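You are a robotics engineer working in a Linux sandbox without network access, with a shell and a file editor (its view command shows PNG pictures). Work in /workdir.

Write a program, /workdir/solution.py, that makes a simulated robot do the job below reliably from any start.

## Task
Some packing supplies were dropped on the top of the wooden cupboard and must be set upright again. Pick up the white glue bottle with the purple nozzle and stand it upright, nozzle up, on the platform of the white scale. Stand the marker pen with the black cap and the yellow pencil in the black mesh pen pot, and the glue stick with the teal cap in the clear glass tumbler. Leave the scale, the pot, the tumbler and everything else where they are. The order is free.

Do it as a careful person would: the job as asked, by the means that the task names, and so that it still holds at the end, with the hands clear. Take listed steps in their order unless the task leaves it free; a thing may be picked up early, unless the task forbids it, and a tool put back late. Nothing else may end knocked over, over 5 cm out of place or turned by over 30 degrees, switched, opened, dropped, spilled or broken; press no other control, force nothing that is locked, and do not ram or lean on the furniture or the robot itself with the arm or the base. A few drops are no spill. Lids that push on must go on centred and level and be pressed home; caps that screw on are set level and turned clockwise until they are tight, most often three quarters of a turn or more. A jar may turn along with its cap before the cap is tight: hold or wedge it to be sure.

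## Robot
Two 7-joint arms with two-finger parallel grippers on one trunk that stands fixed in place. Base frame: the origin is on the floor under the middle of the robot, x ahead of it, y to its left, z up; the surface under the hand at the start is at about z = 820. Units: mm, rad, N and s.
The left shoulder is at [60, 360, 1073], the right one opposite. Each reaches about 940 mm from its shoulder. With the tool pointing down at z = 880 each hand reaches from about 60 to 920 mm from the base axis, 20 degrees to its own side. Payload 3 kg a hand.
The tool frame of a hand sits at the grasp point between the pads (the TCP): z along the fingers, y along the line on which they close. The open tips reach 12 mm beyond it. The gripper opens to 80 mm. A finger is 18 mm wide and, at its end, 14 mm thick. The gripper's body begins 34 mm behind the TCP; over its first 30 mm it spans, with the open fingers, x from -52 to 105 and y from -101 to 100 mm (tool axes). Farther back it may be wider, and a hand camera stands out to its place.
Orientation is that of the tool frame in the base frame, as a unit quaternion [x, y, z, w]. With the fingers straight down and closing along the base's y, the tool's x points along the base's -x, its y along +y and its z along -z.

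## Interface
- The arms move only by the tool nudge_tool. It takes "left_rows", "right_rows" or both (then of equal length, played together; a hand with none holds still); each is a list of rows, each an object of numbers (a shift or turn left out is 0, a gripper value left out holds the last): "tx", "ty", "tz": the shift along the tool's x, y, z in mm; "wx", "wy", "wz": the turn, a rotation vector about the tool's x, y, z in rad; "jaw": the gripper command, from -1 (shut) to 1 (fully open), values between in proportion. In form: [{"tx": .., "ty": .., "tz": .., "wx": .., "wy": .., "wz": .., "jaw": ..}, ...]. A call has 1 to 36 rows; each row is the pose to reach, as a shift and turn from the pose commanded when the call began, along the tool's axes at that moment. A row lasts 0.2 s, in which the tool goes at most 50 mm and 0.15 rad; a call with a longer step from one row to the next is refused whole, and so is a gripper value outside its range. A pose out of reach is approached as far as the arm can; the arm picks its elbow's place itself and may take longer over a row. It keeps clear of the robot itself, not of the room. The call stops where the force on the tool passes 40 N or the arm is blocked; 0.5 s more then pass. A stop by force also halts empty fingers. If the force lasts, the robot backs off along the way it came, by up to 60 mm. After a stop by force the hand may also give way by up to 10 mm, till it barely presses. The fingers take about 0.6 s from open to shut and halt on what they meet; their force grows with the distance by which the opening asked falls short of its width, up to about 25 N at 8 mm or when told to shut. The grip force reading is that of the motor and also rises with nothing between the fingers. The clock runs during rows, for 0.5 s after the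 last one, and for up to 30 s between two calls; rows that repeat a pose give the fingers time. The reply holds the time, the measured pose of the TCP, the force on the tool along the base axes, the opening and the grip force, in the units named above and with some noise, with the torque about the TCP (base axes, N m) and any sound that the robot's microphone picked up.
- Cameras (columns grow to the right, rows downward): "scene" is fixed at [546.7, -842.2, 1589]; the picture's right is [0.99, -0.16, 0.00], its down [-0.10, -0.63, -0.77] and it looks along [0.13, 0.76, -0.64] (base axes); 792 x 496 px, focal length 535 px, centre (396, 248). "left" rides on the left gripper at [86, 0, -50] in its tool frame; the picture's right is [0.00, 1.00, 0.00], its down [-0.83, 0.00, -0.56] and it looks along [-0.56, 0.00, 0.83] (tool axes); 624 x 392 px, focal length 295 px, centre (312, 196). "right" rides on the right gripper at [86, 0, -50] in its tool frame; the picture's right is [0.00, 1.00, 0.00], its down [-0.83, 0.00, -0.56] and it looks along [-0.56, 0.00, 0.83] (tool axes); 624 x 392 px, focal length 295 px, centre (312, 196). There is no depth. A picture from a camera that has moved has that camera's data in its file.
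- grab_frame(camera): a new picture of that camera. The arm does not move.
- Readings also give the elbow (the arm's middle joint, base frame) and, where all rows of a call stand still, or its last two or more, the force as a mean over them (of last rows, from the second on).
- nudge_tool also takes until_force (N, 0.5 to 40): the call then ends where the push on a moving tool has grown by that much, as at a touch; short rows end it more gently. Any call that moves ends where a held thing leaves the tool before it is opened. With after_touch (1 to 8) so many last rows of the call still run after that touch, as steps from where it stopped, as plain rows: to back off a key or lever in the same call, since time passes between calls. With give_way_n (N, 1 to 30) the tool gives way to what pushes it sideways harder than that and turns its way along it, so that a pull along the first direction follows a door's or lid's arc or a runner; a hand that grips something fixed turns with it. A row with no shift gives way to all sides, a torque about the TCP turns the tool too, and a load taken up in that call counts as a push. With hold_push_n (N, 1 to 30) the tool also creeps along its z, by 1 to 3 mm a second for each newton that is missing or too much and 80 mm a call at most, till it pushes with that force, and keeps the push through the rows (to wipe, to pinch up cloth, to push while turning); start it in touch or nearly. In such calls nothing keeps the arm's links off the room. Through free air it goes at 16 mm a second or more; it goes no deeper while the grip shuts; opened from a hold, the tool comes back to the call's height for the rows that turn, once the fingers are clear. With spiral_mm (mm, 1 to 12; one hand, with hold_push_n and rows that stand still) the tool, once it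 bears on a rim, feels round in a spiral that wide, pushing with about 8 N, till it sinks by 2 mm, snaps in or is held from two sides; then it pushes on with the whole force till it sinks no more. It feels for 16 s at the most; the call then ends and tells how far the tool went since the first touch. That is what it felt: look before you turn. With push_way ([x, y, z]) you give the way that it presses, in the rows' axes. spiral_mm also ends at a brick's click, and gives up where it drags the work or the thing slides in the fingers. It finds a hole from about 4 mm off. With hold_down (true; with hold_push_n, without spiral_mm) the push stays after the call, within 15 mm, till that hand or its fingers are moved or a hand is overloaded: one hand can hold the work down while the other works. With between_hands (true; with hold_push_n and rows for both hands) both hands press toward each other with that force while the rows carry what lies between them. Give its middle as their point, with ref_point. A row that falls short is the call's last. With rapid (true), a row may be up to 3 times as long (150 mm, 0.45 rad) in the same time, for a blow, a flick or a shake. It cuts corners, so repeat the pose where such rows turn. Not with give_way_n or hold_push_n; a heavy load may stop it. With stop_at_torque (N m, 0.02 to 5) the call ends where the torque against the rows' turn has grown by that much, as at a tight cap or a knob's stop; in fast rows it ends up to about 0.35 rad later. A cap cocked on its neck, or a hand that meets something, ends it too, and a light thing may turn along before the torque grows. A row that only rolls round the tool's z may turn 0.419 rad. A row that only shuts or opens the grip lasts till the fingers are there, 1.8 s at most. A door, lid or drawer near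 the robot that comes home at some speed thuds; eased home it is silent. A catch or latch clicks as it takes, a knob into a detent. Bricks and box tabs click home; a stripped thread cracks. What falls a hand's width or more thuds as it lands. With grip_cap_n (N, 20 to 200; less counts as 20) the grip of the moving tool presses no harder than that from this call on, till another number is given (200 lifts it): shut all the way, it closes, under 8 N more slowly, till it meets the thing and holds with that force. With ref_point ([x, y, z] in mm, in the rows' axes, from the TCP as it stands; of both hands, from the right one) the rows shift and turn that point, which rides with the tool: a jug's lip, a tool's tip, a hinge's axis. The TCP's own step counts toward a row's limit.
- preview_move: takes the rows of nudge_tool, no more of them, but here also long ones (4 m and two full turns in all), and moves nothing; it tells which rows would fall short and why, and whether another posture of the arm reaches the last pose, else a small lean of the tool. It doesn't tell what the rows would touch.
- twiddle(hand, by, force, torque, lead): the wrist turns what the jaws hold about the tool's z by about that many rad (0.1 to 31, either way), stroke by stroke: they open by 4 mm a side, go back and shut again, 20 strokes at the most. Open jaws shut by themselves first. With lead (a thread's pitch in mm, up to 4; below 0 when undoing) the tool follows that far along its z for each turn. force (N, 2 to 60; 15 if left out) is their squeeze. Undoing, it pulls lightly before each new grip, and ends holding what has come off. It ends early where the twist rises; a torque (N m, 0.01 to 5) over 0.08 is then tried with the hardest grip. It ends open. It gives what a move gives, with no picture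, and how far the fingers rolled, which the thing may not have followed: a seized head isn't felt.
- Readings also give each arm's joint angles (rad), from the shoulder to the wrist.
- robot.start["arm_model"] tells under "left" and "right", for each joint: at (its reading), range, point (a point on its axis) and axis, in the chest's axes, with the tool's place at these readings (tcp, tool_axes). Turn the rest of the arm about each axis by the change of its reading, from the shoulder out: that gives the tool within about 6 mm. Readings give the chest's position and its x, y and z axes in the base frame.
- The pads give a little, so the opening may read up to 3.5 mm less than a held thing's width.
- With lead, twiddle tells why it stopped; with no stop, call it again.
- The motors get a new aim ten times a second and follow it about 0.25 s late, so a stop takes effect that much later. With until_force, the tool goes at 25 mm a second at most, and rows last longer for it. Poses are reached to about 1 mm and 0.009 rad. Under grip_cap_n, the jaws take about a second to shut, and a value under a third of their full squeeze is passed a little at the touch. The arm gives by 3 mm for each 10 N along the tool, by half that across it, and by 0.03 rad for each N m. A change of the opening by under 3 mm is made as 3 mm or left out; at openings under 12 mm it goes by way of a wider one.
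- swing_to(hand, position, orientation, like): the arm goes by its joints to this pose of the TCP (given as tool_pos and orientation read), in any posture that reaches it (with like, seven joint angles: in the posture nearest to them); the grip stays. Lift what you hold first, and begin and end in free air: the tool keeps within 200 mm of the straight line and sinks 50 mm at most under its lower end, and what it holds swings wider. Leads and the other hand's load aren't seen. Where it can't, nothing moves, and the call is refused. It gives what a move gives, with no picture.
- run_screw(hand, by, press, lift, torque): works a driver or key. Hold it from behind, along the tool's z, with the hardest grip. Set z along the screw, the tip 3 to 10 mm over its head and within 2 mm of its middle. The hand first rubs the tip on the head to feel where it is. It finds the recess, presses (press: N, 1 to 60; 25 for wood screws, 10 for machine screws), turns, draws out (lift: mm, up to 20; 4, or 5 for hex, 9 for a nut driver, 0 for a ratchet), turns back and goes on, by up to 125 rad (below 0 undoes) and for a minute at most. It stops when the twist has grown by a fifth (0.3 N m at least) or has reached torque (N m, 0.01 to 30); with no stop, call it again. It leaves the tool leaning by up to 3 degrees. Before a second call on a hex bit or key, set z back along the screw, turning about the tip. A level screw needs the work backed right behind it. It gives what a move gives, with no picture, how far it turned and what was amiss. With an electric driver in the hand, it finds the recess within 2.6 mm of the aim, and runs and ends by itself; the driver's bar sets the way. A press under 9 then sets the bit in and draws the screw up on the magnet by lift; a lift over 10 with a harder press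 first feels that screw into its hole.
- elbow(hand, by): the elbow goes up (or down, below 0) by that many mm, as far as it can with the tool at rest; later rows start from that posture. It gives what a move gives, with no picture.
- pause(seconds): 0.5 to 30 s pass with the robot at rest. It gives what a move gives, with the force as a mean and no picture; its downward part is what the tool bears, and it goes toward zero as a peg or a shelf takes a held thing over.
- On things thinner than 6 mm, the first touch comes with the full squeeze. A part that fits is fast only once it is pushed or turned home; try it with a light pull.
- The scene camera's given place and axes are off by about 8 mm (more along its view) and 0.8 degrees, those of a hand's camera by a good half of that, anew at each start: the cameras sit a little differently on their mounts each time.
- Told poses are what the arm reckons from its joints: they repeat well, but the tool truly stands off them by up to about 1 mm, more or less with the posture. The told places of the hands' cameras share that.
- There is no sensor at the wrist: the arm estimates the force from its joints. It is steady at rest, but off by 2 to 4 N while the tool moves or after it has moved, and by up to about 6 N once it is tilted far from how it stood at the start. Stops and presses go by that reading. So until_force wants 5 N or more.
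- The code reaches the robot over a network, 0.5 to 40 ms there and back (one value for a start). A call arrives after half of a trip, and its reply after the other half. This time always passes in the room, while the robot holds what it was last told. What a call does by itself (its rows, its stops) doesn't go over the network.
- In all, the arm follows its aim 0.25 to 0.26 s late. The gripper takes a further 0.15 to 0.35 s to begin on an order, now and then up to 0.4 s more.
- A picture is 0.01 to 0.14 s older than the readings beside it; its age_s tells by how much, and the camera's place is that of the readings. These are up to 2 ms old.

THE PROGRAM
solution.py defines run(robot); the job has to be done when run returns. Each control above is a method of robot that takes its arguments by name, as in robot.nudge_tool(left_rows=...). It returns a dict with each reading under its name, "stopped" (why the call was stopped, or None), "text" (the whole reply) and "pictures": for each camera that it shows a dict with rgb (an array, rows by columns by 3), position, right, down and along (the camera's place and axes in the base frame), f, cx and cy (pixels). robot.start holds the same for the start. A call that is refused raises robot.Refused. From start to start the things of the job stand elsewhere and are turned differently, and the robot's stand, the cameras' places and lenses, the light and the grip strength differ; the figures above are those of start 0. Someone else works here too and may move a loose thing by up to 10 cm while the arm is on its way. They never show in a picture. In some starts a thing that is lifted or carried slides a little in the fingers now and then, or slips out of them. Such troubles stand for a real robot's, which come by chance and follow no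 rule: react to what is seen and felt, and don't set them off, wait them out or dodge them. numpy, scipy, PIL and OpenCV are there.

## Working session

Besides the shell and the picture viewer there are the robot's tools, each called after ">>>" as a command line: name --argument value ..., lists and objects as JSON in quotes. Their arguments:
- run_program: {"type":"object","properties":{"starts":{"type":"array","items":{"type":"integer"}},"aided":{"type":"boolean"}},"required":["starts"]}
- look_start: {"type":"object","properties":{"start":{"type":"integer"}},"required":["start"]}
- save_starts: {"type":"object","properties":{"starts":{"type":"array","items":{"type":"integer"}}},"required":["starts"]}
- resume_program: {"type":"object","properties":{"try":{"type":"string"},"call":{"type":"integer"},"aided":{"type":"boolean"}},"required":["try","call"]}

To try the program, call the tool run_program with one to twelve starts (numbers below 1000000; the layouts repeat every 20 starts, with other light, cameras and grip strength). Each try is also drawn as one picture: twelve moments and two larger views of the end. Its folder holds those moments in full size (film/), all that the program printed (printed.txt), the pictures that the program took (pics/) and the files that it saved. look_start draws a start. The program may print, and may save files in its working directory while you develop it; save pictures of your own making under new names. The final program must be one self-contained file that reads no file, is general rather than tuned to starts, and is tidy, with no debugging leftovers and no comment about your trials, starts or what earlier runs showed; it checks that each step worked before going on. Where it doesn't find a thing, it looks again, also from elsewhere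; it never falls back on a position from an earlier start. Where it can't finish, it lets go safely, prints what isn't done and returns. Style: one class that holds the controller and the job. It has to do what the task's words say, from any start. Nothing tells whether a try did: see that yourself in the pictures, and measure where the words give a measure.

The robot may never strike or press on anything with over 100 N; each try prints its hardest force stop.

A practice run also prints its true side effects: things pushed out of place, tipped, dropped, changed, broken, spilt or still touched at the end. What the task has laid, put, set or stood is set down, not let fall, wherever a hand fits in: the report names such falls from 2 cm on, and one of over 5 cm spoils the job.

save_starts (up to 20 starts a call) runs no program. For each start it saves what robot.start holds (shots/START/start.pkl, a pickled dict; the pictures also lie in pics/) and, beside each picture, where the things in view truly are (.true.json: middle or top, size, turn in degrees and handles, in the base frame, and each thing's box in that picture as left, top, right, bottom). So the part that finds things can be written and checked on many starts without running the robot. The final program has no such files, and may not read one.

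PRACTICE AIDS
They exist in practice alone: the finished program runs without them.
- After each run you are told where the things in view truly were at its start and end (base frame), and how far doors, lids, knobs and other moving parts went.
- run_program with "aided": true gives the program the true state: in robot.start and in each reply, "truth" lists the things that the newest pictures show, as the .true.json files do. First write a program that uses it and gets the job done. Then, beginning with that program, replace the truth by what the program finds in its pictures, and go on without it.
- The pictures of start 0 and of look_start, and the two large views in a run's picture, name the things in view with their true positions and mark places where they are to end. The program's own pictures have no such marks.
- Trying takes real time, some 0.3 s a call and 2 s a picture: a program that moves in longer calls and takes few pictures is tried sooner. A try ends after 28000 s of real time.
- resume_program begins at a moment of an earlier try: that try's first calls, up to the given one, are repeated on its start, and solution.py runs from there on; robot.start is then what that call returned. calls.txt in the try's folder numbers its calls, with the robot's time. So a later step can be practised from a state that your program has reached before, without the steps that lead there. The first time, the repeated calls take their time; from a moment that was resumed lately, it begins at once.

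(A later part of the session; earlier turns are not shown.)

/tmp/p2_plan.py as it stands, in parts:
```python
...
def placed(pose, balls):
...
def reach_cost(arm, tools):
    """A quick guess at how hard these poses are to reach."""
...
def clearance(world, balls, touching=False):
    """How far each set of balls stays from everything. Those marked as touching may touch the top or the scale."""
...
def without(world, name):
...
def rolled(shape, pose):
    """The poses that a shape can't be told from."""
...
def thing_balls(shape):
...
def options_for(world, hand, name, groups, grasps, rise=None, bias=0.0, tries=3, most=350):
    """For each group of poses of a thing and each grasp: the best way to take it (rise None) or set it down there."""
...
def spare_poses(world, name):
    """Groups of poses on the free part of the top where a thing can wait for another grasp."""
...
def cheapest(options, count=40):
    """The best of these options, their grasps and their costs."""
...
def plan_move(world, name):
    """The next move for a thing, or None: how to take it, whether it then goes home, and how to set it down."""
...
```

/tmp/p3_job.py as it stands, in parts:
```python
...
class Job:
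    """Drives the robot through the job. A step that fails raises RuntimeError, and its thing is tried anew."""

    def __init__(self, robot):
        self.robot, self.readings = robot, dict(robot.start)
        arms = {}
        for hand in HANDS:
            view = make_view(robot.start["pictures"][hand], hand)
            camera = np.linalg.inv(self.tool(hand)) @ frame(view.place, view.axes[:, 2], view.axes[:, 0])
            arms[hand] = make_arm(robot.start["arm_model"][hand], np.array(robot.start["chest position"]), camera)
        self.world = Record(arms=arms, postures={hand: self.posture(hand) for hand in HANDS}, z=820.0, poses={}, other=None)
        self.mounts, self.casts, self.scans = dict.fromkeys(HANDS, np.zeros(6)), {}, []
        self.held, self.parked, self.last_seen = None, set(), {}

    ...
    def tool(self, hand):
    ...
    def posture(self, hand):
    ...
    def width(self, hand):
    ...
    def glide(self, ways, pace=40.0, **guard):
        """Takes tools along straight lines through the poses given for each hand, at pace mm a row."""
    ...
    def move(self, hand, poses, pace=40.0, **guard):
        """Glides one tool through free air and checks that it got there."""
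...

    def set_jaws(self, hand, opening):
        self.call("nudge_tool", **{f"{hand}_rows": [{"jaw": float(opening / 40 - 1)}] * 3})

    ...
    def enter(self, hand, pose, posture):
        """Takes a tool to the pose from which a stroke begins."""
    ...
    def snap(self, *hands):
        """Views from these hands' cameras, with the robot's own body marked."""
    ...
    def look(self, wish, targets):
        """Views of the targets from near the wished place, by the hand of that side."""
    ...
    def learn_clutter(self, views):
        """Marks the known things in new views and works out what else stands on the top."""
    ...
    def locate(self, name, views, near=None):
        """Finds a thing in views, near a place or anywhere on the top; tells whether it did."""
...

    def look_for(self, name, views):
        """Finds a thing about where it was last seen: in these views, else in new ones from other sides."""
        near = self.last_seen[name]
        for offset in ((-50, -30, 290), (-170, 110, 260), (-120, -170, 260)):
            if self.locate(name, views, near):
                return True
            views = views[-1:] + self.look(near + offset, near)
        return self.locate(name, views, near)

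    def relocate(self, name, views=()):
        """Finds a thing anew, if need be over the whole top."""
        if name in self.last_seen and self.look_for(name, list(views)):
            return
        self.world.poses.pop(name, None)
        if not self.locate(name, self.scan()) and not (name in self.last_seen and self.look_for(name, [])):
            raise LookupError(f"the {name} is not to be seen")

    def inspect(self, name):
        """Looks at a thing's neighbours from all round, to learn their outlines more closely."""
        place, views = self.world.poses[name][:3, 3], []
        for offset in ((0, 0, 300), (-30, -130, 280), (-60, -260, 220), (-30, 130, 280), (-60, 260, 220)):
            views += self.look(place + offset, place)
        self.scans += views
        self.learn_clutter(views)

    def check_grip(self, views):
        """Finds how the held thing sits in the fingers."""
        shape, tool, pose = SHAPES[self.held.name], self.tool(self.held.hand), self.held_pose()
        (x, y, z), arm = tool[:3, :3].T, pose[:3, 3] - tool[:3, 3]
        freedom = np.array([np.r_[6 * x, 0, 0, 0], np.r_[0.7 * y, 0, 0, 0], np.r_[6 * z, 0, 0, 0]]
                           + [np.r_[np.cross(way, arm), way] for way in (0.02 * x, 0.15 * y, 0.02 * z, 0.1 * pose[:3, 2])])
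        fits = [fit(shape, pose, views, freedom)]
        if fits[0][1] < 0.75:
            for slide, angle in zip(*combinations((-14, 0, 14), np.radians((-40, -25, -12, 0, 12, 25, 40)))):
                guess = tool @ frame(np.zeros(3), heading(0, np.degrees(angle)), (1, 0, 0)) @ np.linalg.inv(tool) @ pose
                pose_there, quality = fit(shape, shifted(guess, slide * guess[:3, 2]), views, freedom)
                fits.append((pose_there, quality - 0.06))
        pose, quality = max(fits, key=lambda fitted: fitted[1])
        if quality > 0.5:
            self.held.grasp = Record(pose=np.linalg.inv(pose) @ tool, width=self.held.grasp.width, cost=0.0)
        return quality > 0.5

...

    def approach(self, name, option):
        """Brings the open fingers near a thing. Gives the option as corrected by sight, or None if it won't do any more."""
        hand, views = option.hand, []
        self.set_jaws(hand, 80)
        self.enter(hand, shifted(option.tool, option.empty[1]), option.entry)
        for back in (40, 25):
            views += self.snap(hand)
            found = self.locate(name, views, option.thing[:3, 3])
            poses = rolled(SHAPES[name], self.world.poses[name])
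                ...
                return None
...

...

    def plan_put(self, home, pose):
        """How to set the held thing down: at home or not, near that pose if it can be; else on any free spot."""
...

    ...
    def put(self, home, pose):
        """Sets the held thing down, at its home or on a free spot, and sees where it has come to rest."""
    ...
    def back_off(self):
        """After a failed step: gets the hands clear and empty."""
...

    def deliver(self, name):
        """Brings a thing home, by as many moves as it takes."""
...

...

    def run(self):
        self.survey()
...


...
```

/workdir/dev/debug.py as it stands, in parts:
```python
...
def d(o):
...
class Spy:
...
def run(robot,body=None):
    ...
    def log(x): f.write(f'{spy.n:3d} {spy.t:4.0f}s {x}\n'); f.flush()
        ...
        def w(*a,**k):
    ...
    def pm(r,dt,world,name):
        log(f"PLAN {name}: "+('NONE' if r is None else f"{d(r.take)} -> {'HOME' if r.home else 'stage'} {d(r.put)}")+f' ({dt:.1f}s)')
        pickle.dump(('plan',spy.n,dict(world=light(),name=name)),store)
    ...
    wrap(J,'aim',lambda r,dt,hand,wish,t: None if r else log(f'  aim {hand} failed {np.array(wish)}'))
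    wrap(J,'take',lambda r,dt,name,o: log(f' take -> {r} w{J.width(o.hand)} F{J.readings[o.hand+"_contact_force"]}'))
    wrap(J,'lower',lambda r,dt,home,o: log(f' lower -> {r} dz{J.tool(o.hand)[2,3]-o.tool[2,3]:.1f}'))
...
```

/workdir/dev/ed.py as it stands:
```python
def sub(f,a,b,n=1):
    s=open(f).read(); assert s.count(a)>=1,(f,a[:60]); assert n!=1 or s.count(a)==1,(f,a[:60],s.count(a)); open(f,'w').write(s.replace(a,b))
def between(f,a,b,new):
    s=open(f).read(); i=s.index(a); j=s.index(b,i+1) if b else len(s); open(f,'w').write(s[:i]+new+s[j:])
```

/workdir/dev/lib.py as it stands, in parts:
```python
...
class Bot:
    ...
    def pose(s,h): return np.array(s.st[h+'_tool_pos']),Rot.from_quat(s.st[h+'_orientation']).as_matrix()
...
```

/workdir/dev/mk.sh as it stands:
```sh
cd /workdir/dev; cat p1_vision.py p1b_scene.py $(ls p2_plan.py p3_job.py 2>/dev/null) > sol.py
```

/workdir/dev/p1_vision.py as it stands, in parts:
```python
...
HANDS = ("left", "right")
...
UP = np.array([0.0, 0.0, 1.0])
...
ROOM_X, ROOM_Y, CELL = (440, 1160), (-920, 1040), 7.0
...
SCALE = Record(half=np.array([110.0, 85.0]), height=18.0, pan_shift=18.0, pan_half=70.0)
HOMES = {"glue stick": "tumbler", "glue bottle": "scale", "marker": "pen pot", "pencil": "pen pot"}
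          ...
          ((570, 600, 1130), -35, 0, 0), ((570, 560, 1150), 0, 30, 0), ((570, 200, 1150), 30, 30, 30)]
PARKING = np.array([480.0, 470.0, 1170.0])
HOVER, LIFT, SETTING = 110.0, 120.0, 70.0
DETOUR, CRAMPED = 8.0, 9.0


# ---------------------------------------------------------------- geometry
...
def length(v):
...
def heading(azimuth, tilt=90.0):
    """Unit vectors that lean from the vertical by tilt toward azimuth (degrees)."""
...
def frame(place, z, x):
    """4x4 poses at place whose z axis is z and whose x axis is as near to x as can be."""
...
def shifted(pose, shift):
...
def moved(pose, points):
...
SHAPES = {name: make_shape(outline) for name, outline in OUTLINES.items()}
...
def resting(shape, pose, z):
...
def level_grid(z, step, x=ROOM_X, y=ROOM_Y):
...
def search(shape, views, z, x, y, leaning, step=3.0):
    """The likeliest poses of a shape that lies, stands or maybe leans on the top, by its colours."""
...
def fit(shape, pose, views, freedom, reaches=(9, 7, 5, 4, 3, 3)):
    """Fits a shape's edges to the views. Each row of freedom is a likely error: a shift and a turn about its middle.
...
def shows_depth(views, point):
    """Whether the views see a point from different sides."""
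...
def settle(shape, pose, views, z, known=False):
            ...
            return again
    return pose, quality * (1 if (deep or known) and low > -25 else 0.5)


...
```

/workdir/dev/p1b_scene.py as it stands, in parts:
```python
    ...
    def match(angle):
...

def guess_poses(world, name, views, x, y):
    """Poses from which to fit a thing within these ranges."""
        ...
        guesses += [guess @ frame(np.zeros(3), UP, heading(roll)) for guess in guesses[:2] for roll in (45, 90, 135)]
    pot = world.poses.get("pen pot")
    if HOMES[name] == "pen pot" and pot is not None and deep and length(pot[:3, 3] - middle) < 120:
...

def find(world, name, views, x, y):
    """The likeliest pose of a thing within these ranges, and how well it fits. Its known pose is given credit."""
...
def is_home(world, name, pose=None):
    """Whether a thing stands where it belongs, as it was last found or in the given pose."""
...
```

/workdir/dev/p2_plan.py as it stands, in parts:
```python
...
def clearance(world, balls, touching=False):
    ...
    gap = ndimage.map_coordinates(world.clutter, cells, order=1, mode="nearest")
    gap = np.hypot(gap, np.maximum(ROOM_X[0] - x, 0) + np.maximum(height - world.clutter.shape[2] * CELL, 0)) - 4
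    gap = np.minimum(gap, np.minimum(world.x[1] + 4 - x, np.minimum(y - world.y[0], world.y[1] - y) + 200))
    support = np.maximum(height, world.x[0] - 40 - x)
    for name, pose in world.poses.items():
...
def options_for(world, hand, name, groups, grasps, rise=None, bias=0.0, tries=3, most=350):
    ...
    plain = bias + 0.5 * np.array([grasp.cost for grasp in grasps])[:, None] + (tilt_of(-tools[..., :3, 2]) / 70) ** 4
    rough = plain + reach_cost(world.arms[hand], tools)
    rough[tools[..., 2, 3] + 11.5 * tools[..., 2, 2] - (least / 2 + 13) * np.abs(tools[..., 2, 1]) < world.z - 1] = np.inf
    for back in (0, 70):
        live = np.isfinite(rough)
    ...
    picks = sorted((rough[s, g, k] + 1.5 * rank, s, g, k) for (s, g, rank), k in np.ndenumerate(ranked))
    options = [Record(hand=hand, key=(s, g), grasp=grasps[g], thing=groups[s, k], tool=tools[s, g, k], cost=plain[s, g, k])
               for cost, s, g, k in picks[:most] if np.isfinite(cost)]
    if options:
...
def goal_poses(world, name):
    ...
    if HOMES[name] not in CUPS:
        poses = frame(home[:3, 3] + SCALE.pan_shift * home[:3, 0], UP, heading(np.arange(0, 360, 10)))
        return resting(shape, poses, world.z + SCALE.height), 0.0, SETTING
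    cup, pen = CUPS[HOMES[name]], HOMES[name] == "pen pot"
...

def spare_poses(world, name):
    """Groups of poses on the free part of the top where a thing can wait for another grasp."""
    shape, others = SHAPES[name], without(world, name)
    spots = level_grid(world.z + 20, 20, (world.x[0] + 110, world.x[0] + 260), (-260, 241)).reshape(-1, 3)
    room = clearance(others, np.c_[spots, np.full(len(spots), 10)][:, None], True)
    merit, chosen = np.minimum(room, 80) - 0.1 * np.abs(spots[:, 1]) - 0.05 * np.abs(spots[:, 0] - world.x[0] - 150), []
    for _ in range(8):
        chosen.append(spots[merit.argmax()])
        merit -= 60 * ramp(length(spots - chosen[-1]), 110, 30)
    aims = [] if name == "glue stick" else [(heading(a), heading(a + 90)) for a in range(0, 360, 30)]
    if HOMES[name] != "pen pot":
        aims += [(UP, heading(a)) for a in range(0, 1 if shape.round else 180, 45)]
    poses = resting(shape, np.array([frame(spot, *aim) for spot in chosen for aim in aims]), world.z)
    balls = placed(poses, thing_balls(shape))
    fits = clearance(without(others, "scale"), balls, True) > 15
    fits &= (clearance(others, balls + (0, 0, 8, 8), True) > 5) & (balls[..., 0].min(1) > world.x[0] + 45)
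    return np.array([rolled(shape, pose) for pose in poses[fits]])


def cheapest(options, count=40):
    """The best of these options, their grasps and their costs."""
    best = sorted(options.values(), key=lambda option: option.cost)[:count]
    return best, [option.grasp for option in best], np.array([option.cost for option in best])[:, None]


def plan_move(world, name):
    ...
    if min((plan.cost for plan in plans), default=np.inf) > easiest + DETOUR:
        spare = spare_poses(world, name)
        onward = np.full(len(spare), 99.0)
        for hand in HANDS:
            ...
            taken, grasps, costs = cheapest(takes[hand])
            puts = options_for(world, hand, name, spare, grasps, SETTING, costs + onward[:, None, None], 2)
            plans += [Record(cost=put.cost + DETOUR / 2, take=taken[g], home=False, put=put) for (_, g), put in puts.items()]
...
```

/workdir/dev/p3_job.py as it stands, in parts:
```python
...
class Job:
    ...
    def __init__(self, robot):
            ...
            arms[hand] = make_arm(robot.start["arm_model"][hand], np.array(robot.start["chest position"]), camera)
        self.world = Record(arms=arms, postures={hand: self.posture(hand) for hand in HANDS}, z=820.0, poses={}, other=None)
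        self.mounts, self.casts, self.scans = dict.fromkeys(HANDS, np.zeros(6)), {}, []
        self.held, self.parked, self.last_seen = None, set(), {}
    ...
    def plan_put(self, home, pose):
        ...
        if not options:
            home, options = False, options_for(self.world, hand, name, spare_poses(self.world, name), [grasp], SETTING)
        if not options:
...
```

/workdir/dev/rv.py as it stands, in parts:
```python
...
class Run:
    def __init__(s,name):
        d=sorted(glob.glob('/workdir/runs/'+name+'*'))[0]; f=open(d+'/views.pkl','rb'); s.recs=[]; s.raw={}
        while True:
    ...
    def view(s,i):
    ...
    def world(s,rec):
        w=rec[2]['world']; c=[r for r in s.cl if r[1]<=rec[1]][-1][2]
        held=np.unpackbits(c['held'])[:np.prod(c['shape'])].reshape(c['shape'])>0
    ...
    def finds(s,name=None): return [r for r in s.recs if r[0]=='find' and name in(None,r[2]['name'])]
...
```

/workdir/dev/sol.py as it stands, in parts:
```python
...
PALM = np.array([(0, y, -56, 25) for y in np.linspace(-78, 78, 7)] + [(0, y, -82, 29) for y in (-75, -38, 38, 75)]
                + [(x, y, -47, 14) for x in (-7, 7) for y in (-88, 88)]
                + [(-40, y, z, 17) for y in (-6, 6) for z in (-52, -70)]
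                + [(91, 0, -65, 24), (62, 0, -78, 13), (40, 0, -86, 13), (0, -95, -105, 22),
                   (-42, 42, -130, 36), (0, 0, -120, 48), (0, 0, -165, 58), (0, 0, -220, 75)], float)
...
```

```bash
cd /workdir/dev && python - <<'EOF'
from ed import *
f='p1_vision.py'
sub(f,'''    return pose, quality * (1 if (deep or known) and low > -25 else 0.5)''','''    return pose, quality * (1 if known else 0.9 if deep and low > -25 else 0.5)''')
f='p1b_scene.py'
between(f,'''    pot = world.poses.get("pen pot")''','def find(world','''    home = world.poses.get(HOMES[name])
    if home is not None and length(home[:3, 3] - middle) < 130:
        if HOMES[name] == "scale":
            guesses += list(on_pan(world, home, np.arange(0, 180, 30)))
        elif HOMES[name] == "pen pot" and deep:
            ways = np.arange(0, 360, 30)
            guesses += list(frame(home[:3, 3] - 27 * heading(ways) + shape.half * heading(ways, 24), heading(ways, 24), UP))
    return guesses


''')
sub(f,'''def guess_poses(''','''def on_pan(world, scale, spins):
    """Poses of the bottle standing in the middle of the scale's pan."""
    poses = frame(scale[:3, 3] + SCALE.pan_shift * scale[:3, 0], UP, heading(spins))
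    return resting(SHAPES["glue bottle"], poses, world.z + SCALE.height)


def guess_poses(''')
f='p2_plan.py'
sub(f,'''        poses = frame(home[:3, 3] + SCALE.pan_shift * home[:3, 0], UP, heading(np.arange(0, 360, 10)))
        return resting(shape, poses, world.z + SCALE.height), 0.0, SETTING''','''        return on_pan(world, home, np.arange(0, 360, 10)), 0.0, SETTING''')
sub(f,'''np.maximum(height - world.clutter.shape[2] * CELL, 0)) - 4
''','''np.maximum(height - world.clutter.shape[2] * CELL, 0))
    gap = gap - world.caution
''')
sub(f,'''    rough = plain + reach_cost(world.arms[hand], tools)
    rough[tools[..., 2, 3] + 11.5 * tools[..., 2, 2] - (least / 2 + 13) * np.abs(tools[..., 2, 1]) < world.z - 1] = np.inf
''','''    tips = tools[..., 2, 3] + 11.5 * tools[..., 2, 2] - (np.abs(tools[..., 2, :2]) * np.stack([9 + 0 * least, least / 2 + 13], -1)).sum(-1)
    short = np.maximum(world.z - tips, 0)
    if rise:
        tools, plain = shifted(tools, short[..., None] * UP), plain + short
    rough = np.where(short > (10 if rise else 1), np.inf, plain + reach_cost(world.arms[hand], tools))
''')
sub(f,'''    options = [Record(hand=hand, key=(s, g), grasp=grasps[g], thing=groups[s, k], tool=tools[s, g, k], cost=plain[s, g, k])
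               for cost, s, g, k in picks[:most] if np.isfinite(cost)]''','''    options = [Record(hand=hand, key=(s, g), grasp=grasps[g], thing=groups[s, k], tool=tools[s, g, k], cost=plain[s, g, k])
               for cost, s, g, k in picks[:most] if np.isfinite(cost)]''')
between(f,'def spare_poses(','def cheapest(','''def spare_poses(world, name):
    """Groups of poses on the free part of the top where a thing can wait for another grasp, and their costs."""
    shape, others, front = SHAPES[name], without(world, name), world.x[0]
    spots = level_grid(world.z, 20, (front + 70, front + 300), (-460, 461)).reshape(-1, 3)
    headroom = clearance(others, np.c_[spots + 60 * UP, np.zeros(len(spots))][:, None], True)
    merit = np.minimum(headroom, 110) - 0.08 * np.abs(spots[:, 1]) - 0.1 * np.abs(spots[:, 0] - front - 160)
    aims = [(heading(a), heading(a + 90)) for a in range(0, 360, 30)]
    if HOMES[name] != "pen pot":
        aims += [(UP, heading(a)) for a in range(0, 1 if shape.round else 180, 45)]
    chosen = []
    for axis, across in aims:
        poses = resting(shape, frame(spots, axis, across), world.z)
        balls = placed(poses, thing_balls(shape))
        room = np.minimum(clearance(without(others, "scale"), balls, True), balls[..., 0].min(1) - front - 35)
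        room[clearance(others, balls + (0, 0, 12, 12), True) < 0] = 0
        left = np.where(room > 15, merit + np.minimum(room, 50), -np.inf)
        for _ in range(14 if axis[2] and shape.round else 7):
            if np.isfinite(left.max()):
                chosen.append(poses[left.argmax()])
                left = np.where(length(spots - spots[left.argmax()]) < 75, -np.inf, left)
    costs = [5.0 * (name == "glue stick" and pose[2, 2] < 0.5) for pose in chosen]
    return np.array([rolled(shape, pose) for pose in chosen]), np.reshape(costs, (-1, 1, 1))


''')
sub(f,'''        spare = spare_poses(world, name)
        onward = np.full(len(spare), 99.0)''','''        spare, waiting = spare_poses(world, name)
        onward = np.full(len(spare), 99.0)''')
sub(f,'''costs + onward[:, None, None], 2)''','''costs + waiting + onward[:, None, None], 2)''')
f='p3_job.py'
sub(f,'''        self.world = Record(arms=arms, postures={hand: self.posture(hand) for hand in HANDS}, z=820.0, poses={}, other=None)''',
'''        self.world = Record(arms=arms, postures={hand: self.posture(hand) for hand in HANDS}, z=820.0, poses={},
                            other=None, caution=CAUTIONS[0])''')
sub(f,'''            home, options = False, options_for(self.world, hand, name, spare_poses(self.world, name), [grasp], SETTING)''',
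'''            spare, bias = spare_poses(self.world, name)
            home, options = False, options_for(self.world, hand, name, spare, [grasp], SETTING, bias)''')
sub('p1_vision.py','DETOUR, CRAMPED = 8.0, 9.0','''DETOUR, CRAMPED = 8.0, 9.0
# Margins around the clutter's hull, which is never too small: the usual one, then those for want of any other way.
CAUTIONS = (4.0, -3.0, -10.0)''')
sub('t3.py','''    W.arms=''','''    W.caution=4.
    W.arms=''')
sub('rv.py','''w=rec[2]['world'];''','''w=rec[2]['world']; w.caution=getattr(w,'caution',4.);''')
EOF
sh mk.sh; cat > t6.py <<'EOF'
from rv import *
from debug import d
import time
for run,key,k in (('009_start16','bottle',1),('009_start16','stick',1),('009_start1','pencil',-1)):
  R=Run(run); rec=[r for r in R.recs if r[0]=='plan' and key in r[2]['name']][k]; W=R.world(rec); n=rec[2]['name']
  if key=='pencil':
    r=[r for r in R.finds('pencil') if r[2]['ids']==[121]][0][2]; W.poses[n]=M.find(M.without(W,n),n,[R.view(121)],r['x'],r['y'])[0]
  for step in range(3):
    for c in M.CAUTIONS:
        W.caution=c; t=time.time(); p=M.plan_move(W,n)
        print(n,c,'NONE' if p is None else f"{d(p.take)} -> {'HOME' if p.home else 'stage'} {d(p.put)}",f'{time.time()-t:.1f}s')
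        if p: break
    if not p or p.home: break
    W.poses[n]=p.put.thing
EOF
python t6.py
```

```text
glue bottle 4.0 r s-40 phi105 w66/80 g0.8 [t15 cam^ c7.6] @[ 717.8 -559.1  841.8] -> stage r s-40 phi105 w66/80 g0.8 [t15 cam^ c17.9] @[ 606.  -280.   841.8] 3.9s
glue bottle 4.0 l s0 phi65 w66/80 g1.2 [t25 camv c4.7] @[ 606.  -280.   841.8] -> HOME l s0 phi65 w66/80 g1.2 [t65 cam^ c8.1] @[711.5  49.5 926.3] 3.4s
glue stick 4.0 NONE 2.8s
glue stick -3.0 l s40 phi45 w24/50 g3.0 [t45 camv c17.1] @[963.2 286.4 869.3] -> stage l s40 phi45 w24/50 g3.0 [t45 camv c34.6] @[ 646.  -320.   869.3] 4.3s
glue stick 4.0 r s33 phi0 w24/50 g1.0 [t0 cam^ c1.7] @[ 646.  -320.   869.3] -> HOME r s33 phi0 w24/33 g1.0 [t0 cam^ c13.3] @[ 627.2 -543.   880.8] 3.5s
pencil 4.0 NONE 6.5s
pencil -3.0 r s72 phi45 w7/33 g2.9 [t45 cam^ c10.0] @[ 761.6 -196.1  824.5] -> HOME r s72 phi45 w7/33 g2.9 [t28 camv c17.7] @[ 690.4 -256.9  906.1] 4.5s
```

```bash
cd /workdir/dev && python - <<'EOF'
from ed import *
f='p3_job.py'
between(f,'    def look_for(','    def relocate(','''    def look_for(self, name, views):
        """Finds a thing about where it was last seen: in these views, else in new ones from other sides."""
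        near = self.last_seen[name]
        for offset in LOOKS:
            if (name not in SHAPES or shows_depth(views, near)) and self.locate(name, views, near):
                return True
            views = views[-2:] + self.look(near + offset, near)
        return self.locate(name, views, near)

''')
sub(f,'''        fits = [fit(shape, pose, views, freedom)]
        if fits[0][1] < 0.75:''','''        fits = [fit(shape, pose, views, freedom)]
        if not shows_depth(views, tool[:3, 3]):
            fits.append((pose, fit(shape, pose, views, 0.3 * freedom * (1, 1, 1, 0.1, 0.1, 0.1))[1] + 0.12))
        if max(quality for _, quality in fits) < 0.75:''')
between(f,'    def approach(','    def plan_put(','''    def approach(self, name, option, trusting):
        """Brings the open fingers near a thing. Gives the option as corrected by sight, or None if it won't do any more.

        When trusting, it goes on even though the hand's own camera doesn't make the thing out."""
        hand = option.hand
        self.set_jaws(hand, 80)
        self.enter(hand, shifted(option.tool, option.empty[1]), option.entry)
        for back in (40, 25):
            found = self.locate(name, self.snap(hand), option.thing[:3, 3]) or trusting
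            poses = rolled(SHAPES[name], self.world.poses[name])
            bias = 20 * length(poses[:, :3, 0] - option.thing[:3, 0])
            fresh = options_for(self.world, hand, name, poses[None], [option.grasp], None, bias).get((0, 0))
            if not found or not fresh or length(moved(fresh.tool - option.tool, PALM[:, :3])).max() > 30:
                self.move(hand, shifted(option.tool, option.empty[1]))
                self.relocate(name, self.snap(hand))
                return None
            if back == 40 or fresh.opening != option.opening:
                self.set_jaws(hand, fresh.opening)
            option = fresh
            self.feel(hand, shifted(option.tool, -back * option.tool[:3, 2]))
        return option

    def take(self, name, option, trusting):
        """Picks a thing up; tells whether it was where the plan had it."""
        hand, option = option.hand, self.approach(name, option, trusting)
        if not option:
            return False
        if name == "pencil" and option.thing[2, 3] < self.world.z + 6:
            self.feel(hand, shifted(option.tool, 4 * UP))
            if self.glide({hand: shifted(option.tool, -3 * UP)}, 0.5, until_force=5):
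                self.glide({hand: shifted(self.tool(hand), 1.5 * UP)})
        else:
            self.feel(hand, option.tool)
        self.set_jaws(hand, 0)
        del self.world.poses[name]
        if not -6 < self.width(hand) - option.grasp.width < 4 or self.width(hand) < 2:
            raise RuntimeError(f"the fingers missed the {name}")
        self.held = Record(hand=hand, name=name, grasp=option.grasp)
        self.feel(hand, shifted(option.tool, option.loaded), 14)
        self.check_grip(self.snap(hand))
        return True

''')
sub(f,'''    def set_jaws(''','''    def feel(self, hand, poses, force=9):
        """Moves one tool close by things, ready to stop at a touch."""
        self.move(hand, poses, 5, until_force=force)

    def set_jaws(''')
between(f,'    def deliver(','    def run(self)','''    def plan(self, name, inspected):
        """The next move for a thing. Where room is short it looks closer, once, and then makes do with less margin."""
        self.world.caution = CAUTIONS[0]
        plan = plan_move(self.world, name)
        if not inspected and (plan is None or plan.take.cost > CRAMPED):
            self.inspect(name)
            plan = plan_move(self.world, name)
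        for self.world.caution in CAUTIONS[1:]:
            if plan is None:
                plan = plan_move(self.world, name)
        return plan

    def deliver(self, name):
        """Brings a thing home, by as many moves as it takes."""
        misses = 0
        for _ in range(12):
            try:
                for needed in (HOMES[name], name):
                    if needed not in self.world.poses:
                        self.relocate(needed)
                if is_home(self.world, name):
                    return
                plan = self.plan(name)
                if plan is None:
                    return
                misses = 0 if self.take(name, plan.take, misses > 1) else misses + 1
                if self.held:
                    self.put(plan.home, plan.put.thing)
            except (RuntimeError, LookupError) as trouble:
                print(f"Trouble with the {name}: {trouble}.")
                self.back_off()
                if isinstance(trouble, LookupError):
                    return

    def review(self):
        """Looks once more at each home and at what belongs there."""
        for home in dict.fromkeys(HOMES.values()):
            with suppress(RuntimeError, LookupError):
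                place = self.last_seen[home] + 50 * UP
                views = [view for offset in LOOKS[:2] for view in self.look(place + offset, place)]
                for name in [home] + [name for name in HOMES if HOMES[name] == home]:
                    self.relocate(name, views)

''')
between(f,'    def plan(self','    def deliver(','''    def plan(self, name):
        """The next move for a thing. Where room is short it looks closer, and then makes do with less margin."""
        for caution in CAUTIONS:
            self.world.caution = caution
            plan = plan_move(self.world, name)
            if (plan is None or plan.take.cost > CRAMPED) and self.inspect(self.world.poses[name][:3, 3]):
                plan = plan_move(self.world, name)
            if plan:
                return plan
        return None

''')
between(f,'    def inspect(','    def check_grip(','''    def inspect(self, place):
        """Looks at the clutter by a place from all round, unless that has been done; tells whether it did."""
        if any(length(place - other) < 80 for other in self.inspected):
            return False
        self.inspected.append(place)
        views = [view for offset in ROUND_LOOKS for view in self.look(place + offset, place)]
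        self.scans += views
        self.learn_clutter(views)
        return True

''')
sub(f,'''        self.held, self.parked, self.last_seen = None, set(), {}''','''        self.held, self.parked, self.last_seen, self.inspected = None, set(), {}, []''')
sub(f,'''A step that fails raises RuntimeError, and its thing is tried anew."""''','''

    A step that fails raises RuntimeError, and its thing is tried anew; LookupError means that a thing wasn't found."""''')
sub(f,'''through the job. \n''','''through the job.\n''')
sub('p1_vision.py','PARKING = ','''# Places of a camera relative to what it looks at.
LOOKS = ((-50, -30, 290), (-170, 110, 260), (-120, -170, 260), (0, 150, 250))
ROUND_LOOKS = ((0, 0, 300), (-30, -130, 280), (-60, -260, 220), (-30, 130, 280), (-60, 260, 220))
PARKING = ''')
sub('debug.py','lambda r,dt,name,o: log','lambda r,dt,name,o,t: log')
sub('debug.py','''log(f"PLAN {name}: "''','''log(f"PLAN {name} c{world.caution:.0f}: "''')
EOF
grep -n "def glide" -A14 p3_job.py | head -20; sh mk.sh; python -c "import sol"; cat /workdir/solution.py
```

```text
69:    def glide(self, ways, pace=40.0, **guard):
70-        """Takes tools along straight lines through the poses given for each hand, at pace mm a row."""
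71-        stops = {}
72-        for hand, poses in ways.items():
73-            steps = np.linalg.inv(self.tool(hand)) @ np.reshape(poses, (-1, 4, 4))
74-            stops[hand] = np.vstack([np.zeros(6), np.c_[steps[:, :3, 3], Rotation.from_matrix(steps[:, :3, :3]).as_rotvec()]])
75-        legs = np.abs(np.diff(list(stops.values()), axis=1))
76-        counts = np.ceil(np.maximum(length(legs[..., :3]) / pace, length(legs[..., 3:]) / 0.12).max(0) + 1e-6).astype(int)
77-        rows = {f"{hand}_rows": [dict(zip(("tx", "ty", "tz", "wx", "wy", "wz"), row.tolist()))
78-                                 for a, b, count in zip(way, way[1:], counts) for row in np.linspace(a, b, count + 1)[1:]]
79-                for hand, way in stops.items()}
80-        self.parked -= ways.keys()
81-        return self.call("nudge_tool", **rows, **guard)
82-
83-    def move(self, hand, poses, pace=40.0, **guard):
import sys; sys.path.insert(0,'/workdir/dev')
from debug import run
```

>>> run_program --starts '[16,10,8,1]' --aided true

```text
start 16: the program ran to its end; ended at 723 s after 415 calls; force stops 0; side effects: none; picture: runs/010_start16/film.png
truly, at the start (base frame, mm): craft glue bottle middle [718.0, -559.0, 841.0], turned 2.0 degrees; kitchen scale pan top [714.0, 50.0, 838.0], turned -90.0 degrees; glue stick middle [965.0, 288.0, 868.0], turned -107.0 degrees; tumbler middle [627.0, -542.0, 866.0], turned 91.0 degrees; pencil middle [717.0, -210.0, 824.0], turned 0.0 degrees; pen pot middle [780.0, -475.0, 869.0], turned 73.0 degrees; marker pen middle [642.0, 348.0, 829.0], turned 65.0 degrees; dispatch card middle [626.0, -340.0, 821.0], turned -85.0 degrees; dispatch card middle [616.0, -180.0, 821.0], turned -90.0 degrees; kitchen scale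 tare button middle [610.0, -5.0, 839.0], slid to -0.0 (shut 0.0, open 2.0); ink pad middle [826.0, -270.0, 828.0], turned -90.0 degrees
truly, at the end (base frame, mm): craft glue bottle middle [717.0, 51.0, 925.0], turned -107.0 degrees; kitchen scale pan top [714.0, 50.0, 838.0], turned -90.0 degrees; glue stick middle [628.0, -543.0, 880.0], turned -156.0 degrees; tumbler middle [627.0, -542.0, 866.0], turned 91.0 degrees; pencil middle [788.0, -490.0, 895.0], turned 88.0 degrees; pen pot middle [780.0, -475.0, 869.0], turned 74.0 degrees; marker pen middle [776.0, -477.0, 892.0], turned 179.0 degrees; dispatch card middle [626.0, -340.0, 821.0], turned -85.0 degrees; desk fan speed dial middle [773.0, 513.0, 867.0], turned to 0.0 degrees (shut 0.0, open 120.0); desk fan middle [841.0, 531.0, 1019.0], turned -75.0 degrees
truly, parts that move: kitchen scale tare button slides from 0 (shut) to 2 (open) mm: -0 at the start, -0 to -0 on the way, -0 at the end; desk fan vanes turns from 0 (shut) to 180 (open) degrees: 0 at the start, 0 to 0 on the way, 0 at the end; desk fan speed dial turns from 0 (shut) to 120 (open) degrees: 0 at the start, 0 to 0 on the way, 0 at the end; right packing cupboard door turns from 0 (shut) to 108 (open) degrees: 0 at the start, 0 to 0 on the way, 0 at the end; top packing cupboard drawer slides from 0 (shut) to 348 (open) mm: 0 at the start, 0 to 0 on the way, 0 at the end
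Trouble with the glue bottle: the glue bottle slipped out of the fingers.
Trouble with the glue bottle: the glue bottle slipped out of the fingers.
Trouble with the marker: the marker slipped out of the fingers.
Trouble with the pencil: the right hand did not get there: out of reach.

start 10: the program ran to its end; ended at 722 s after 407 calls; force stops 0; side effects: none; picture: runs/010_start10/film.png
truly, at the start (base frame, mm): craft glue bottle middle [722.0, -379.0, 905.0], turned 2.0 degrees; kitchen scale pan top [714.0, 300.0, 838.0], turned -90.0 degrees; glue stick middle [630.0, 692.0, 868.0], turned -41.0 degrees; tumbler middle [718.0, -315.0, 866.0], turned -22.0 degrees; pencil middle [717.0, 40.0, 824.0], turned 0.0 degrees; pen pot middle [752.0, -173.0, 869.0], turned -166.0 degrees; marker pen middle [632.0, 554.0, 829.0], turned 22.0 degrees; kitchen scale tare button middle [610.0, 245.0, 839.0], slid to -0.0 (shut 0.0, open 2.0); dispatch card middle [626.0, -90.0, 821.0], turned -85.0 degrees; kitchen scale middle [696.0, 300.0, 829.0], turned -90.0 degrees; dispatch card middle [616.0, 70.0, 821.0], turned -90.0 degrees; ink pad middle [826.0, -20.0, 828.0], turned -90.0 degrees; rubber stamp middle [776.0, 100.0, 859.0], turned -90.0 degrees; lid middle [876.0, -460.0, 1030.0], turned 0.0 degrees
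truly, at the end (base frame, mm): craft glue bottle middle [711.0, 305.0, 925.0], turned -82.0 degrees; kitchen scale pan top [714.0, 300.0, 838.0], turned -90.0 degrees; glue stick middle [714.0, -317.0, 880.0], turned 149.0 degrees; tumbler middle [717.0, -314.0, 866.0], turned -21.0 degrees; pencil middle [771.0, -175.0, 896.0], turned 139.0 degrees; pen pot middle [752.0, -173.0, 869.0], turned -166.0 degrees; marker pen middle [755.0, -190.0, 890.0], turned -77.0 degrees; ball of twine middle [719.0, -474.0, 855.0], turned 0.0 degrees; lid middle [876.0, -460.0, 1030.0], turned 0.0 degrees; kitchen scale tare button middle [610.0, 245.0, 839.0], slid to -0.0 (shut 0.0, open 2.0); kitchen scale middle [696.0, 300.0, 829.0], turned -90.0 degrees; desk fan vanes middle [801.0, 770.0, 1085.0], turned to 0.0 degrees (shut 0.0, open 180.0)
truly, parts that move: kitchen scale tare button slides from 0 (shut) to 2 (open) mm: -0 at the start, -0 to -0 on the way, -0 at the end; desk fan vanes turns from 0 (shut) to 180 (open) degrees: 0 at the start, 0 to 0 on the way, 0 at the end; desk fan speed dial turns from 0 (shut) to 120 (open) degrees: 0 at the start, 0 to 0 on the way, 0 at the end; right packing cupboard door turns from 0 (shut) to 108 (open) degrees: 0 at the start, 0 to 0 on the way, 0 at the end; top packing cupboard drawer slides from 0 (shut) to 348 (open) mm: 0 at the start, 0 to 0 on the way, 0 at the end; middle packing cupboard drawer slides from 0 (shut) to 348 (open) mm: 0 at the start, 0 to 0 on the way, 0 at the end
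Trouble with the glue bottle: swing_to was refused: it found no way there; nothing moved.
Trouble with the glue bottle: there is no way to set the glue bottle down.
Trouble with the pencil: there is no way to set the pencil down.

start 8: the program ran to its end; ended at 892 s after 523 calls; force stops 0; side effects: none; picture: runs/010_start8/film.png
truly, at the start (base frame, mm): craft glue bottle middle [746.0, -308.0, 841.0], turned -25.0 degrees; kitchen scale pan top [714.0, 300.0, 838.0], turned -90.0 degrees; glue stick middle [773.0, 466.0, 868.0], turned -89.0 degrees; tumbler middle [678.0, -276.0, 866.0], turned -40.0 degrees; pencil middle [717.0, 40.0, 824.0], turned 0.0 degrees; pen pot middle [840.0, -228.0, 869.0], turned 123.0 degrees; marker pen middle [624.0, 460.0, 829.0], turned 7.0 degrees; kitchen scale tare button middle [610.0, 245.0, 839.0], slid to -0.0 (shut 0.0, open 2.0); kitchen scale middle [696.0, 300.0, 829.0], turned -90.0 degrees; rubber stamp middle [776.0, 100.0, 859.0], turned -90.0 degrees; dispatch card middle [616.0, 70.0, 821.0], turned -90.0 degrees; sponge middle [920.0, 270.0, 836.0]; dispatch card middle [626.0, -90.0, 821.0], turned -85.0 degrees; tape dispenser middle [906.0, 480.0, 856.0], turned -90.0 degrees
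truly, at the end (base frame, mm): craft glue bottle middle [666.0, 212.0, 858.0], turned 3.0 degrees; kitchen scale pan top [714.0, 300.0, 838.0], turned -90.0 degrees; glue stick middle [678.0, -274.0, 880.0], turned -180.0 degrees; tumbler middle [678.0, -276.0, 866.0], turned -40.0 degrees; pencil middle [849.0, -215.0, 895.0], turned -132.0 degrees; pen pot middle [840.0, -228.0, 869.0], turned 122.0 degrees; marker pen middle [857.0, -228.0, 889.0], turned 30.0 degrees; ball of twine middle [719.0, -474.0, 855.0], turned 0.0 degrees; lid middle [876.0, -460.0, 1030.0], turned 0.0 degrees; kitchen scale tare button middle [610.0, 245.0, 839.0], slid to -0.0 (shut 0.0, open 2.0); kitchen scale middle [696.0, 300.0, 829.0], turned -90.0 degrees
truly, parts that move: kitchen scale tare button slides from 0 (shut) to 2 (open) mm: -0 at the start, -0 to 0.8 on the way, -0 at the end; desk fan vanes turns from 0 (shut) to 180 (open) degrees: 0 at the start, 0 to 0 on the way, 0 at the end; desk fan speed dial turns from 0 (shut) to 120 (open) degrees: 0 at the start, 0 to 0 on the way, 0 at the end; right packing cupboard door turns from 0 (shut) to 108 (open) degrees: 0 at the start, 0 to 0 on the way, 0 at the end; top packing cupboard drawer slides from 0 (shut) to 348 (open) mm: 0 at the start, 0 to 0 on the way, 0 at the end
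Trouble with the glue bottle: the scale is not to be seen.
Trouble with the marker: there is no way to set the marker down.
Trouble with the marker: the marker slipped out of the fingers.
Trouble with the glue bottle: the scale is not to be seen.
Not done: the glue bottle is not in its place at the scale.

start 1: the program ran to its end; ended at 518 s after 294 calls; force stops 0; side effects: none; picture: runs/010_start1/film.png
truly, at the start (base frame, mm): craft glue bottle middle [744.0, -362.0, 841.0], turned -19.0 degrees; kitchen scale pan top [714.0, 250.0, 838.0], turned -90.0 degrees; glue stick middle [670.0, 480.0, 868.0], turned 87.0 degrees; tumbler middle [855.0, -294.0, 866.0], turned 74.0 degrees; pencil middle [717.0, -10.0, 824.0], turned 0.0 degrees; pen pot middle [693.0, -265.0, 869.0], turned -51.0 degrees; marker pen middle [573.0, 416.0, 829.0], turned 51.0 degrees; dispatch card middle [626.0, -140.0, 821.0], turned -85.0 degrees; kitchen scale tare button middle [610.0, 195.0, 839.0], slid to -0.0 (shut 0.0, open 2.0); kitchen scale middle [696.0, 250.0, 829.0], turned -90.0 degrees; dispatch card middle [616.0, 20.0, 821.0], turned -90.0 degrees
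truly, at the end (base frame, mm): craft glue bottle middle [711.0, 256.0, 925.0], turned -21.0 degrees; kitchen scale pan top [714.0, 250.0, 838.0], turned -90.0 degrees; glue stick middle [856.0, -294.0, 880.0], turned -34.0 degrees; tumbler middle [855.0, -294.0, 866.0], turned 74.0 degrees; pencil middle [708.0, -275.0, 895.0], turned 115.0 degrees; pen pot middle [693.0, -266.0, 869.0], turned -51.0 degrees; marker pen middle [693.0, -283.0, 890.0], turned -84.0 degrees; ball of twine middle [719.0, -524.0, 855.0], turned 0.0 degrees; desk fan vanes middle [801.0, 720.0, 1085.0], turned to 0.0 degrees (shut 0.0, open 180.0); lid middle [876.0, -510.0, 1030.0], turned 0.0 degrees; kitchen scale tare button middle [610.0, 195.0, 839.0], slid to -0.0 (shut 0.0, open 2.0)
truly, parts that move: kitchen scale tare button slides from 0 (shut) to 2 (open) mm: -0 at the start, -0 to -0 on the way, -0 at the end; desk fan vanes turns from 0 (shut) to 180 (open) degrees: 0 at the start, 0 to 0 on the way, 0 at the end; desk fan speed dial turns from 0 (shut) to 120 (open) degrees: 0 at the start, 0 to 0 on the way, 0 at the end; top packing cupboard drawer slides from 0 (shut) to 348 (open) mm: 0 at the start, 0 to 0 on the way, 0 at the end; middle packing cupboard drawer slides from 0 (shut) to 348 (open) mm: 0 at the start, 0 to 0 on the way, 0 at the end
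Trouble with the glue bottle: the glue bottle slipped out of the fingers.
```

```bash
cd /workdir; cat > dev/lg.py <<'EOF'
"""compact log: lg.py RUN [from [to]] ; hides good finds unless -a"""
import sys,re,glob
a=[x for x in sys.argv[1:] if x!='-a']; lo=int(a[1]) if len(a)>1 else 0; hi=int(a[2]) if len(a)>2 else 1e9
for l in open(sorted(glob.glob('/workdir/runs/'+a[0]+'*'))[0]+'/log.txt'):
    l=l.rstrip(); m=re.match(r'\s*(\d+) ',l)
    if m and not lo<=int(m[1])<=hi: continue
    if '-a' not in sys.argv:
        e=re.search(r'err\[([^\]]*)\]',l); q=re.search(r' q(\d\.\d+)',l)
        if e and max(abs(float(x)) for x in e[1].split())<4.5:
            if ' find ' in l and float(q[1])>(0.25 if 'pot' in l else .18 if 'tumbler' in l else .6): continue
            if ' grip ' in l and 'ok=True' in l and float(re.search(r'([\d.]+)deg',l)[1])<4: continue
        if any(w in l for w in(' room z','take -> True','lower -> True',' put HOME',' put stage')): continue
        if 'changed by as much' in l: l=l[:10]+' touch '+l[l.index(' F['):]
    l=re.sub(r'\(\d+\.\ds\)','',l); l=re.sub(r'\[ +','[',l); l=re.sub(r'(\d)\.( |\])',r'\1\2',l); l=re.sub(r'(\d\d\d)\.\d',r'\1',l); l=re.sub(' +',' ',l).replace('glue ','')
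    print(l[:190])
EOF
python dev/lg.py 010_start8
```

```text
 41 58s PLAN stick c4: l s40 phi45 w24/50 g3.0 [t45 cam^ c3.7] @[773 465 868] -> HOME l s40 phi45 w24/33 g3.0 [t45 cam^ c15.8] @[679 -276 880] 
 54 106s INHAND [-24.1 0.2 31.8] w23.8 g31.2 z1004
 57 113s INHAND [-27.1 0.5 35.8] w23.8 g30.5 z998
 64 128s touch F[-0.5, -2.8, 0.9] z925
 72 135s PLAN bottle c4: r s-60 phi105 w66/80 g2.8 [t15 cam^ c11.9] @[748 -307 841] -> stage r s-60 phi105 w66/80 g2.8 [t15 cam^ c23.4] @[668 160 841] 
 89 157s PLAN bottle c4: r s-60 phi105 w66/80 g1.8 [t15 cam^ c11.8] @[748 -307 841] -> stage r s-60 phi105 w66/80 g1.8 [t15 cam^ c22.7] @[668 160 841] 
 94 176s find bottle v[31] q0.59 [735 -331 907] t0 err[-10.1 -23.7 66.8] tt90 
103 183s take -> False w80.0 F[0.8, -1.5, 0.9]
103 183s PLAN bottle c4: r s-60 phi105 w66/80 g1.8 [t15 cam^ c10.7] @[747 -307 841] -> stage r s-60 phi105 w66/80 g1.8 [t15 cam^ c22.1] @[668 160 841] 
107 194s find bottle v[35] q0.59 [735 -331 907] t0 err[-10.4 -23.5 66.8] tt90 
116 202s take -> False w80.0 F[-0.5, -0.6, 1.1]
116 202s PLAN bottle c4: r s-60 phi105 w66/80 g1.8 [t15 cam^ c10.6] @[747 -307 841] -> stage r s-60 phi105 w66/80 g1.8 [t15 cam^ c21.9] @[668 160 841] 
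120 211s find bottle v[39] q0.58 [735 -331 907] t0 err[-10.4 -23.5 66.8] tt90 
124 217s find bottle v[40] q0.60 [738 -302 841] t90 err[-7.6 5.3 0.3] tt90 
128 223s INHAND [56.4 -0.1 15.9] w63.6 g30.6 z976
132 234s INHAND [55.5 -0.6 20.3] w63.6 g30.5 z906
147 254s PLAN bottle c4: l s-20 phi77 w66/80 g0.2 [t13 camv c2.7] @[670 160 841] -> HOME l s-20 phi77 w66/80 g0.2 [t77 cam^ c7.8] @[713 299 925] 
154 270s TRUE craft bottle moved [-31 4 0] to [638, 164, 841] tilt 90
162 282s take -> False w80.0 F[-0.8, -3.1, -0.7]
162 282s PLAN bottle c4: l s-20 phi77 w65/80 g3.2 [t16 camv c3.7] @[639 162 841] -> HOME l s-20 phi77 w65/80 g3.2 [t77 cam^ c9.8] @[713 299 925] 
174 304s INHAND [20.6 0.8 0.1] w62.8 g30.5 z976
181 319s find scale v[55, 56] q0.13 [678 137 820] t0 err[-18 -163] tt0 
181 319s aim right failed [645 269 1110]
181 319s find scale v[55, 56] q0.13 [678 137 820] t0 err[-18 -163] tt0 
181 319s route right None 
181 319s route right None 
181 319s route right None 
181 319s route right None 
181 319s route right None 
181 319s route right None 
181 319s route right None 
181 319s route right None 
181 319s aim right failed [525 409 1080]
181 319s find scale v[55, 56] q0.13 [678 137 820] t0 err[-18 -163] tt0 
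185 354s find scale v[55, 56, 57] q0.41 [695 297 820] t0 err[-0.5 -3 ] tt0 
185 354s aim right failed [695 449 1070]
185 354s find scale v[56, 57] q0.41 [670 319 820] t0 err[-25.5 19.5] tt0 
195 368s aim right failed [806 394 1200]
195 368s aim right failed [806 544 1200]
195 368s find scale v[58, 59, 60] q0.34 [600 -665 820] t0 err[-95.5 -965] tt0 
198 374s find scale v[61] q0.32 [753 -803 820] t0 err[57 -1103] tt0 
201 377s find scale v[61, 62] q0.33 [755 -848 820] t0 err[59.5 -1148 ] tt0 
204 380s find scale v[61, 62, 63] q0.34 [755 -848 820] t0 err[59.5 -1148 ] tt0 
207 384s find scale v[62, 63, 64] q0.33 [755 -848 820] t0 err[59.5 -1148 ] tt0 
207 384s BACK OFF LookupError: the scale is not to be seen
218 403s touch F[0.5, -0.2, 0.2] z866
218 403s TEXT heard: click
218 403s lower -> False dz22.2
226 411s touch F[0.0, -0.3, 0.3] z867
226 411s TEXT heard: click
226 411s lower -> False dz22.8
227 411s INHAND [20.6 -0.2 8.3] w62.8 g30.4 z903
234 420s touch F[1.4, -0.3, -0.9] z872
234 420s TEXT heard: click
234 420s lower -> False dz22.4
236 424s touch F[0.7, 0.6, 1.1] z872
236 424s TEXT heard: click
237 424s TRUE craft bottle moved [-12 0 -2] to [596, 263, 860] tilt 90
238 427s PLAN marker c4: l s8 phi90 w17/43 g0.0 [t0 cam^ c2.0] @[623 461 828] -> stage l s8 phi90 w17/43 g0.0 [t0 cam^ c13.5] @[608 -20 828] 
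250 450s TRUE marker pen moved [0 -2 0] to [624, 458, 829] tilt 0
251 451s INHAND [8.4 -1.6 5.5] w16.0 g30.4 z964
258 465s grip v[74, 75] ok=True q0.71 moved[-0.1 -1.9 16.1] 18.9deg tilt71 err[2 -0.8 16.1] tt0 w16.0 
258 465s BACK OFF RuntimeError: there is no way to set the marker down
270 490s PLAN marker c4: r s56 phi65 w17/43 g0.6 [t25 cam^ c3.0] @[609 -20.5 828] -> HOME r s56 phi65 w17/43 g0.6 [t57 camv c9.9] @[843 -225 891] 
283 512s INHAND [47.6 -1.7 29.3] w19.1 g31.4 z965
293 531s INHAND [64.2 -16 45.3] w0.0 g21.8 z889
293 536s stop[nudge_tool] hand): the held thing left the tool; the commanded pose is now the measured one F[0.4, -2.2, 3.2] z967
293 536s BACK OFF RuntimeError: the marker slipped out of the fingers
302 548s PLAN pencil c4: r s55 phi65 w8/34 g1.0 [t25 cam^ c3.2] @[719 39.9 824] -> HOME r s55 phi65 w8/34 g1.0 [t57 camv c13.1] @[820 -221 908] 
313 570s touch F[0.5, -1.1, 1.9] z835
316 573s INHAND [43.5 0.2 33.7] w5.9 g31.1 z958
330 598s find pen pot v[90, 91] q0.10 [843 -226 820] t0 err[3.4 1.5] tt0 
331 598s TRUE pencil moved [29 8 -15] to [849, -215, 895] tilt 55
339 610s REVIEW
351 624s find scale v[97, 98] q0.34 [778 -823 820] t0 err[82 -1123] tt0 
354 628s find scale v[97, 98, 99] q0.35 [780 -823 820] t0 err[84.5 -1123 ] tt0 
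357 631s find scale v[98, 99, 100] q0.34 [755 -848 820] t0 err[59.5 -1148 ] tt0 
360 635s find scale v[99, 100, 101] q0.34 [755 -848 820] t0 err[59.5 -1148 ] tt0 
363 638s find scale v[100, 101, 102] q0.34 [445 -848 820] t0 err[-250 -1148 ] tt0 
391 671s PLAN bottle c4: l s-20 phi77 w66/80 g0.2 [t13 camv c2.0] @[596 261 859] -> HOME l s-20 phi77 w66/80 g0.2 [t77 cam^ c6.9] @[716 299 925] 
404 696s INHAND [22.1 0 -2.3] w62.8 g29.8 z991
412 710s find scale v[115, 116] q0.10 [795 464 820] t0 err[99.5 164] tt0 
412 710s aim right failed [648 269 1110]
412 710s find scale v[115, 116] q0.10 [795 464 820] t0 err[99.5 164] tt0 
412 710s route right None 
412 710s route right None 
412 710s route right None 
412 710s route right None 
412 710s route right None 
412 710s route right None 
412 710s route right None 
412 710s route right None 
412 710s aim right failed [528 409 1080]
412 710s find scale v[115, 116] q0.10 [795 464 820] t0 err[99.5 164] tt0 
416 746s find scale v[115, 116, 117] q0.43 [695 297 820] t0 err[-0.5 -3 ] tt0 
416 746s aim right failed [698 449 1070]
416 746s find scale v[116, 117] q0.43 [670 319 820] t0 err[-25.5 19.5] tt0 
426 760s aim right failed [806 394 1200]
426 760s aim right failed [806 544 1200]
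426 760s find scale v[118, 119, 120] q0.35 [498 -663 820] t0 err[-198 -963] tt0 
429 766s find scale v[121] q0.32 [670 -813 820] t0 err[-25.5 -1113 ] tt0 
432 770s find scale v[121, 122] q0.35 [678 -820 820] t0 err[-18 -1120] tt0 
435 773s find scale v[121, 122, 123] q0.36 [678 -820 820] t0 err[-18 -1120] tt0 
438 776s find scale v[122, 123, 124] q0.35 [653 -845 820] t0 err[-43 -1145] tt0 
438 776s BACK OFF LookupError: the scale is not to be seen
449 795s touch F[0.5, -0.8, -1.7] z858
449 795s lower -> False dz13.6
457 804s touch F[-0.3, 0.2, -2.9] z858
457 804s lower -> False dz12.1
465 813s touch F[-0.3, 0.5, -2.9] z859
465 813s lower -> False dz11.1
467 818s touch F[0.9, 0.5, -2.8] z859
468 818s TRUE craft bottle moved [-2 -11 -1] to [666, 212, 858] tilt 77
469 821s REVIEW
482 840s find scale v[133, 134] q0.35 [678 -820 820] t0 err[-18 -1120] tt0 
485 844s find scale v[133, 134, 135] q0.36 [678 -818 820] t0 err[-18 -1118] tt0 
488 847s find scale v[134, 135, 136] q0.35 [678 -820 820] t0 err[-18 -1120] tt0 
491 850s find scale v[135, 136, 137] q0.35 [678 -820 820] t0 err[-18 -1120] tt0 
494 853s find scale v[136, 137, 138] q0.35 [653 -845 820] t0 err[-43 -1145] tt0 
523 892s end real 2339s
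```

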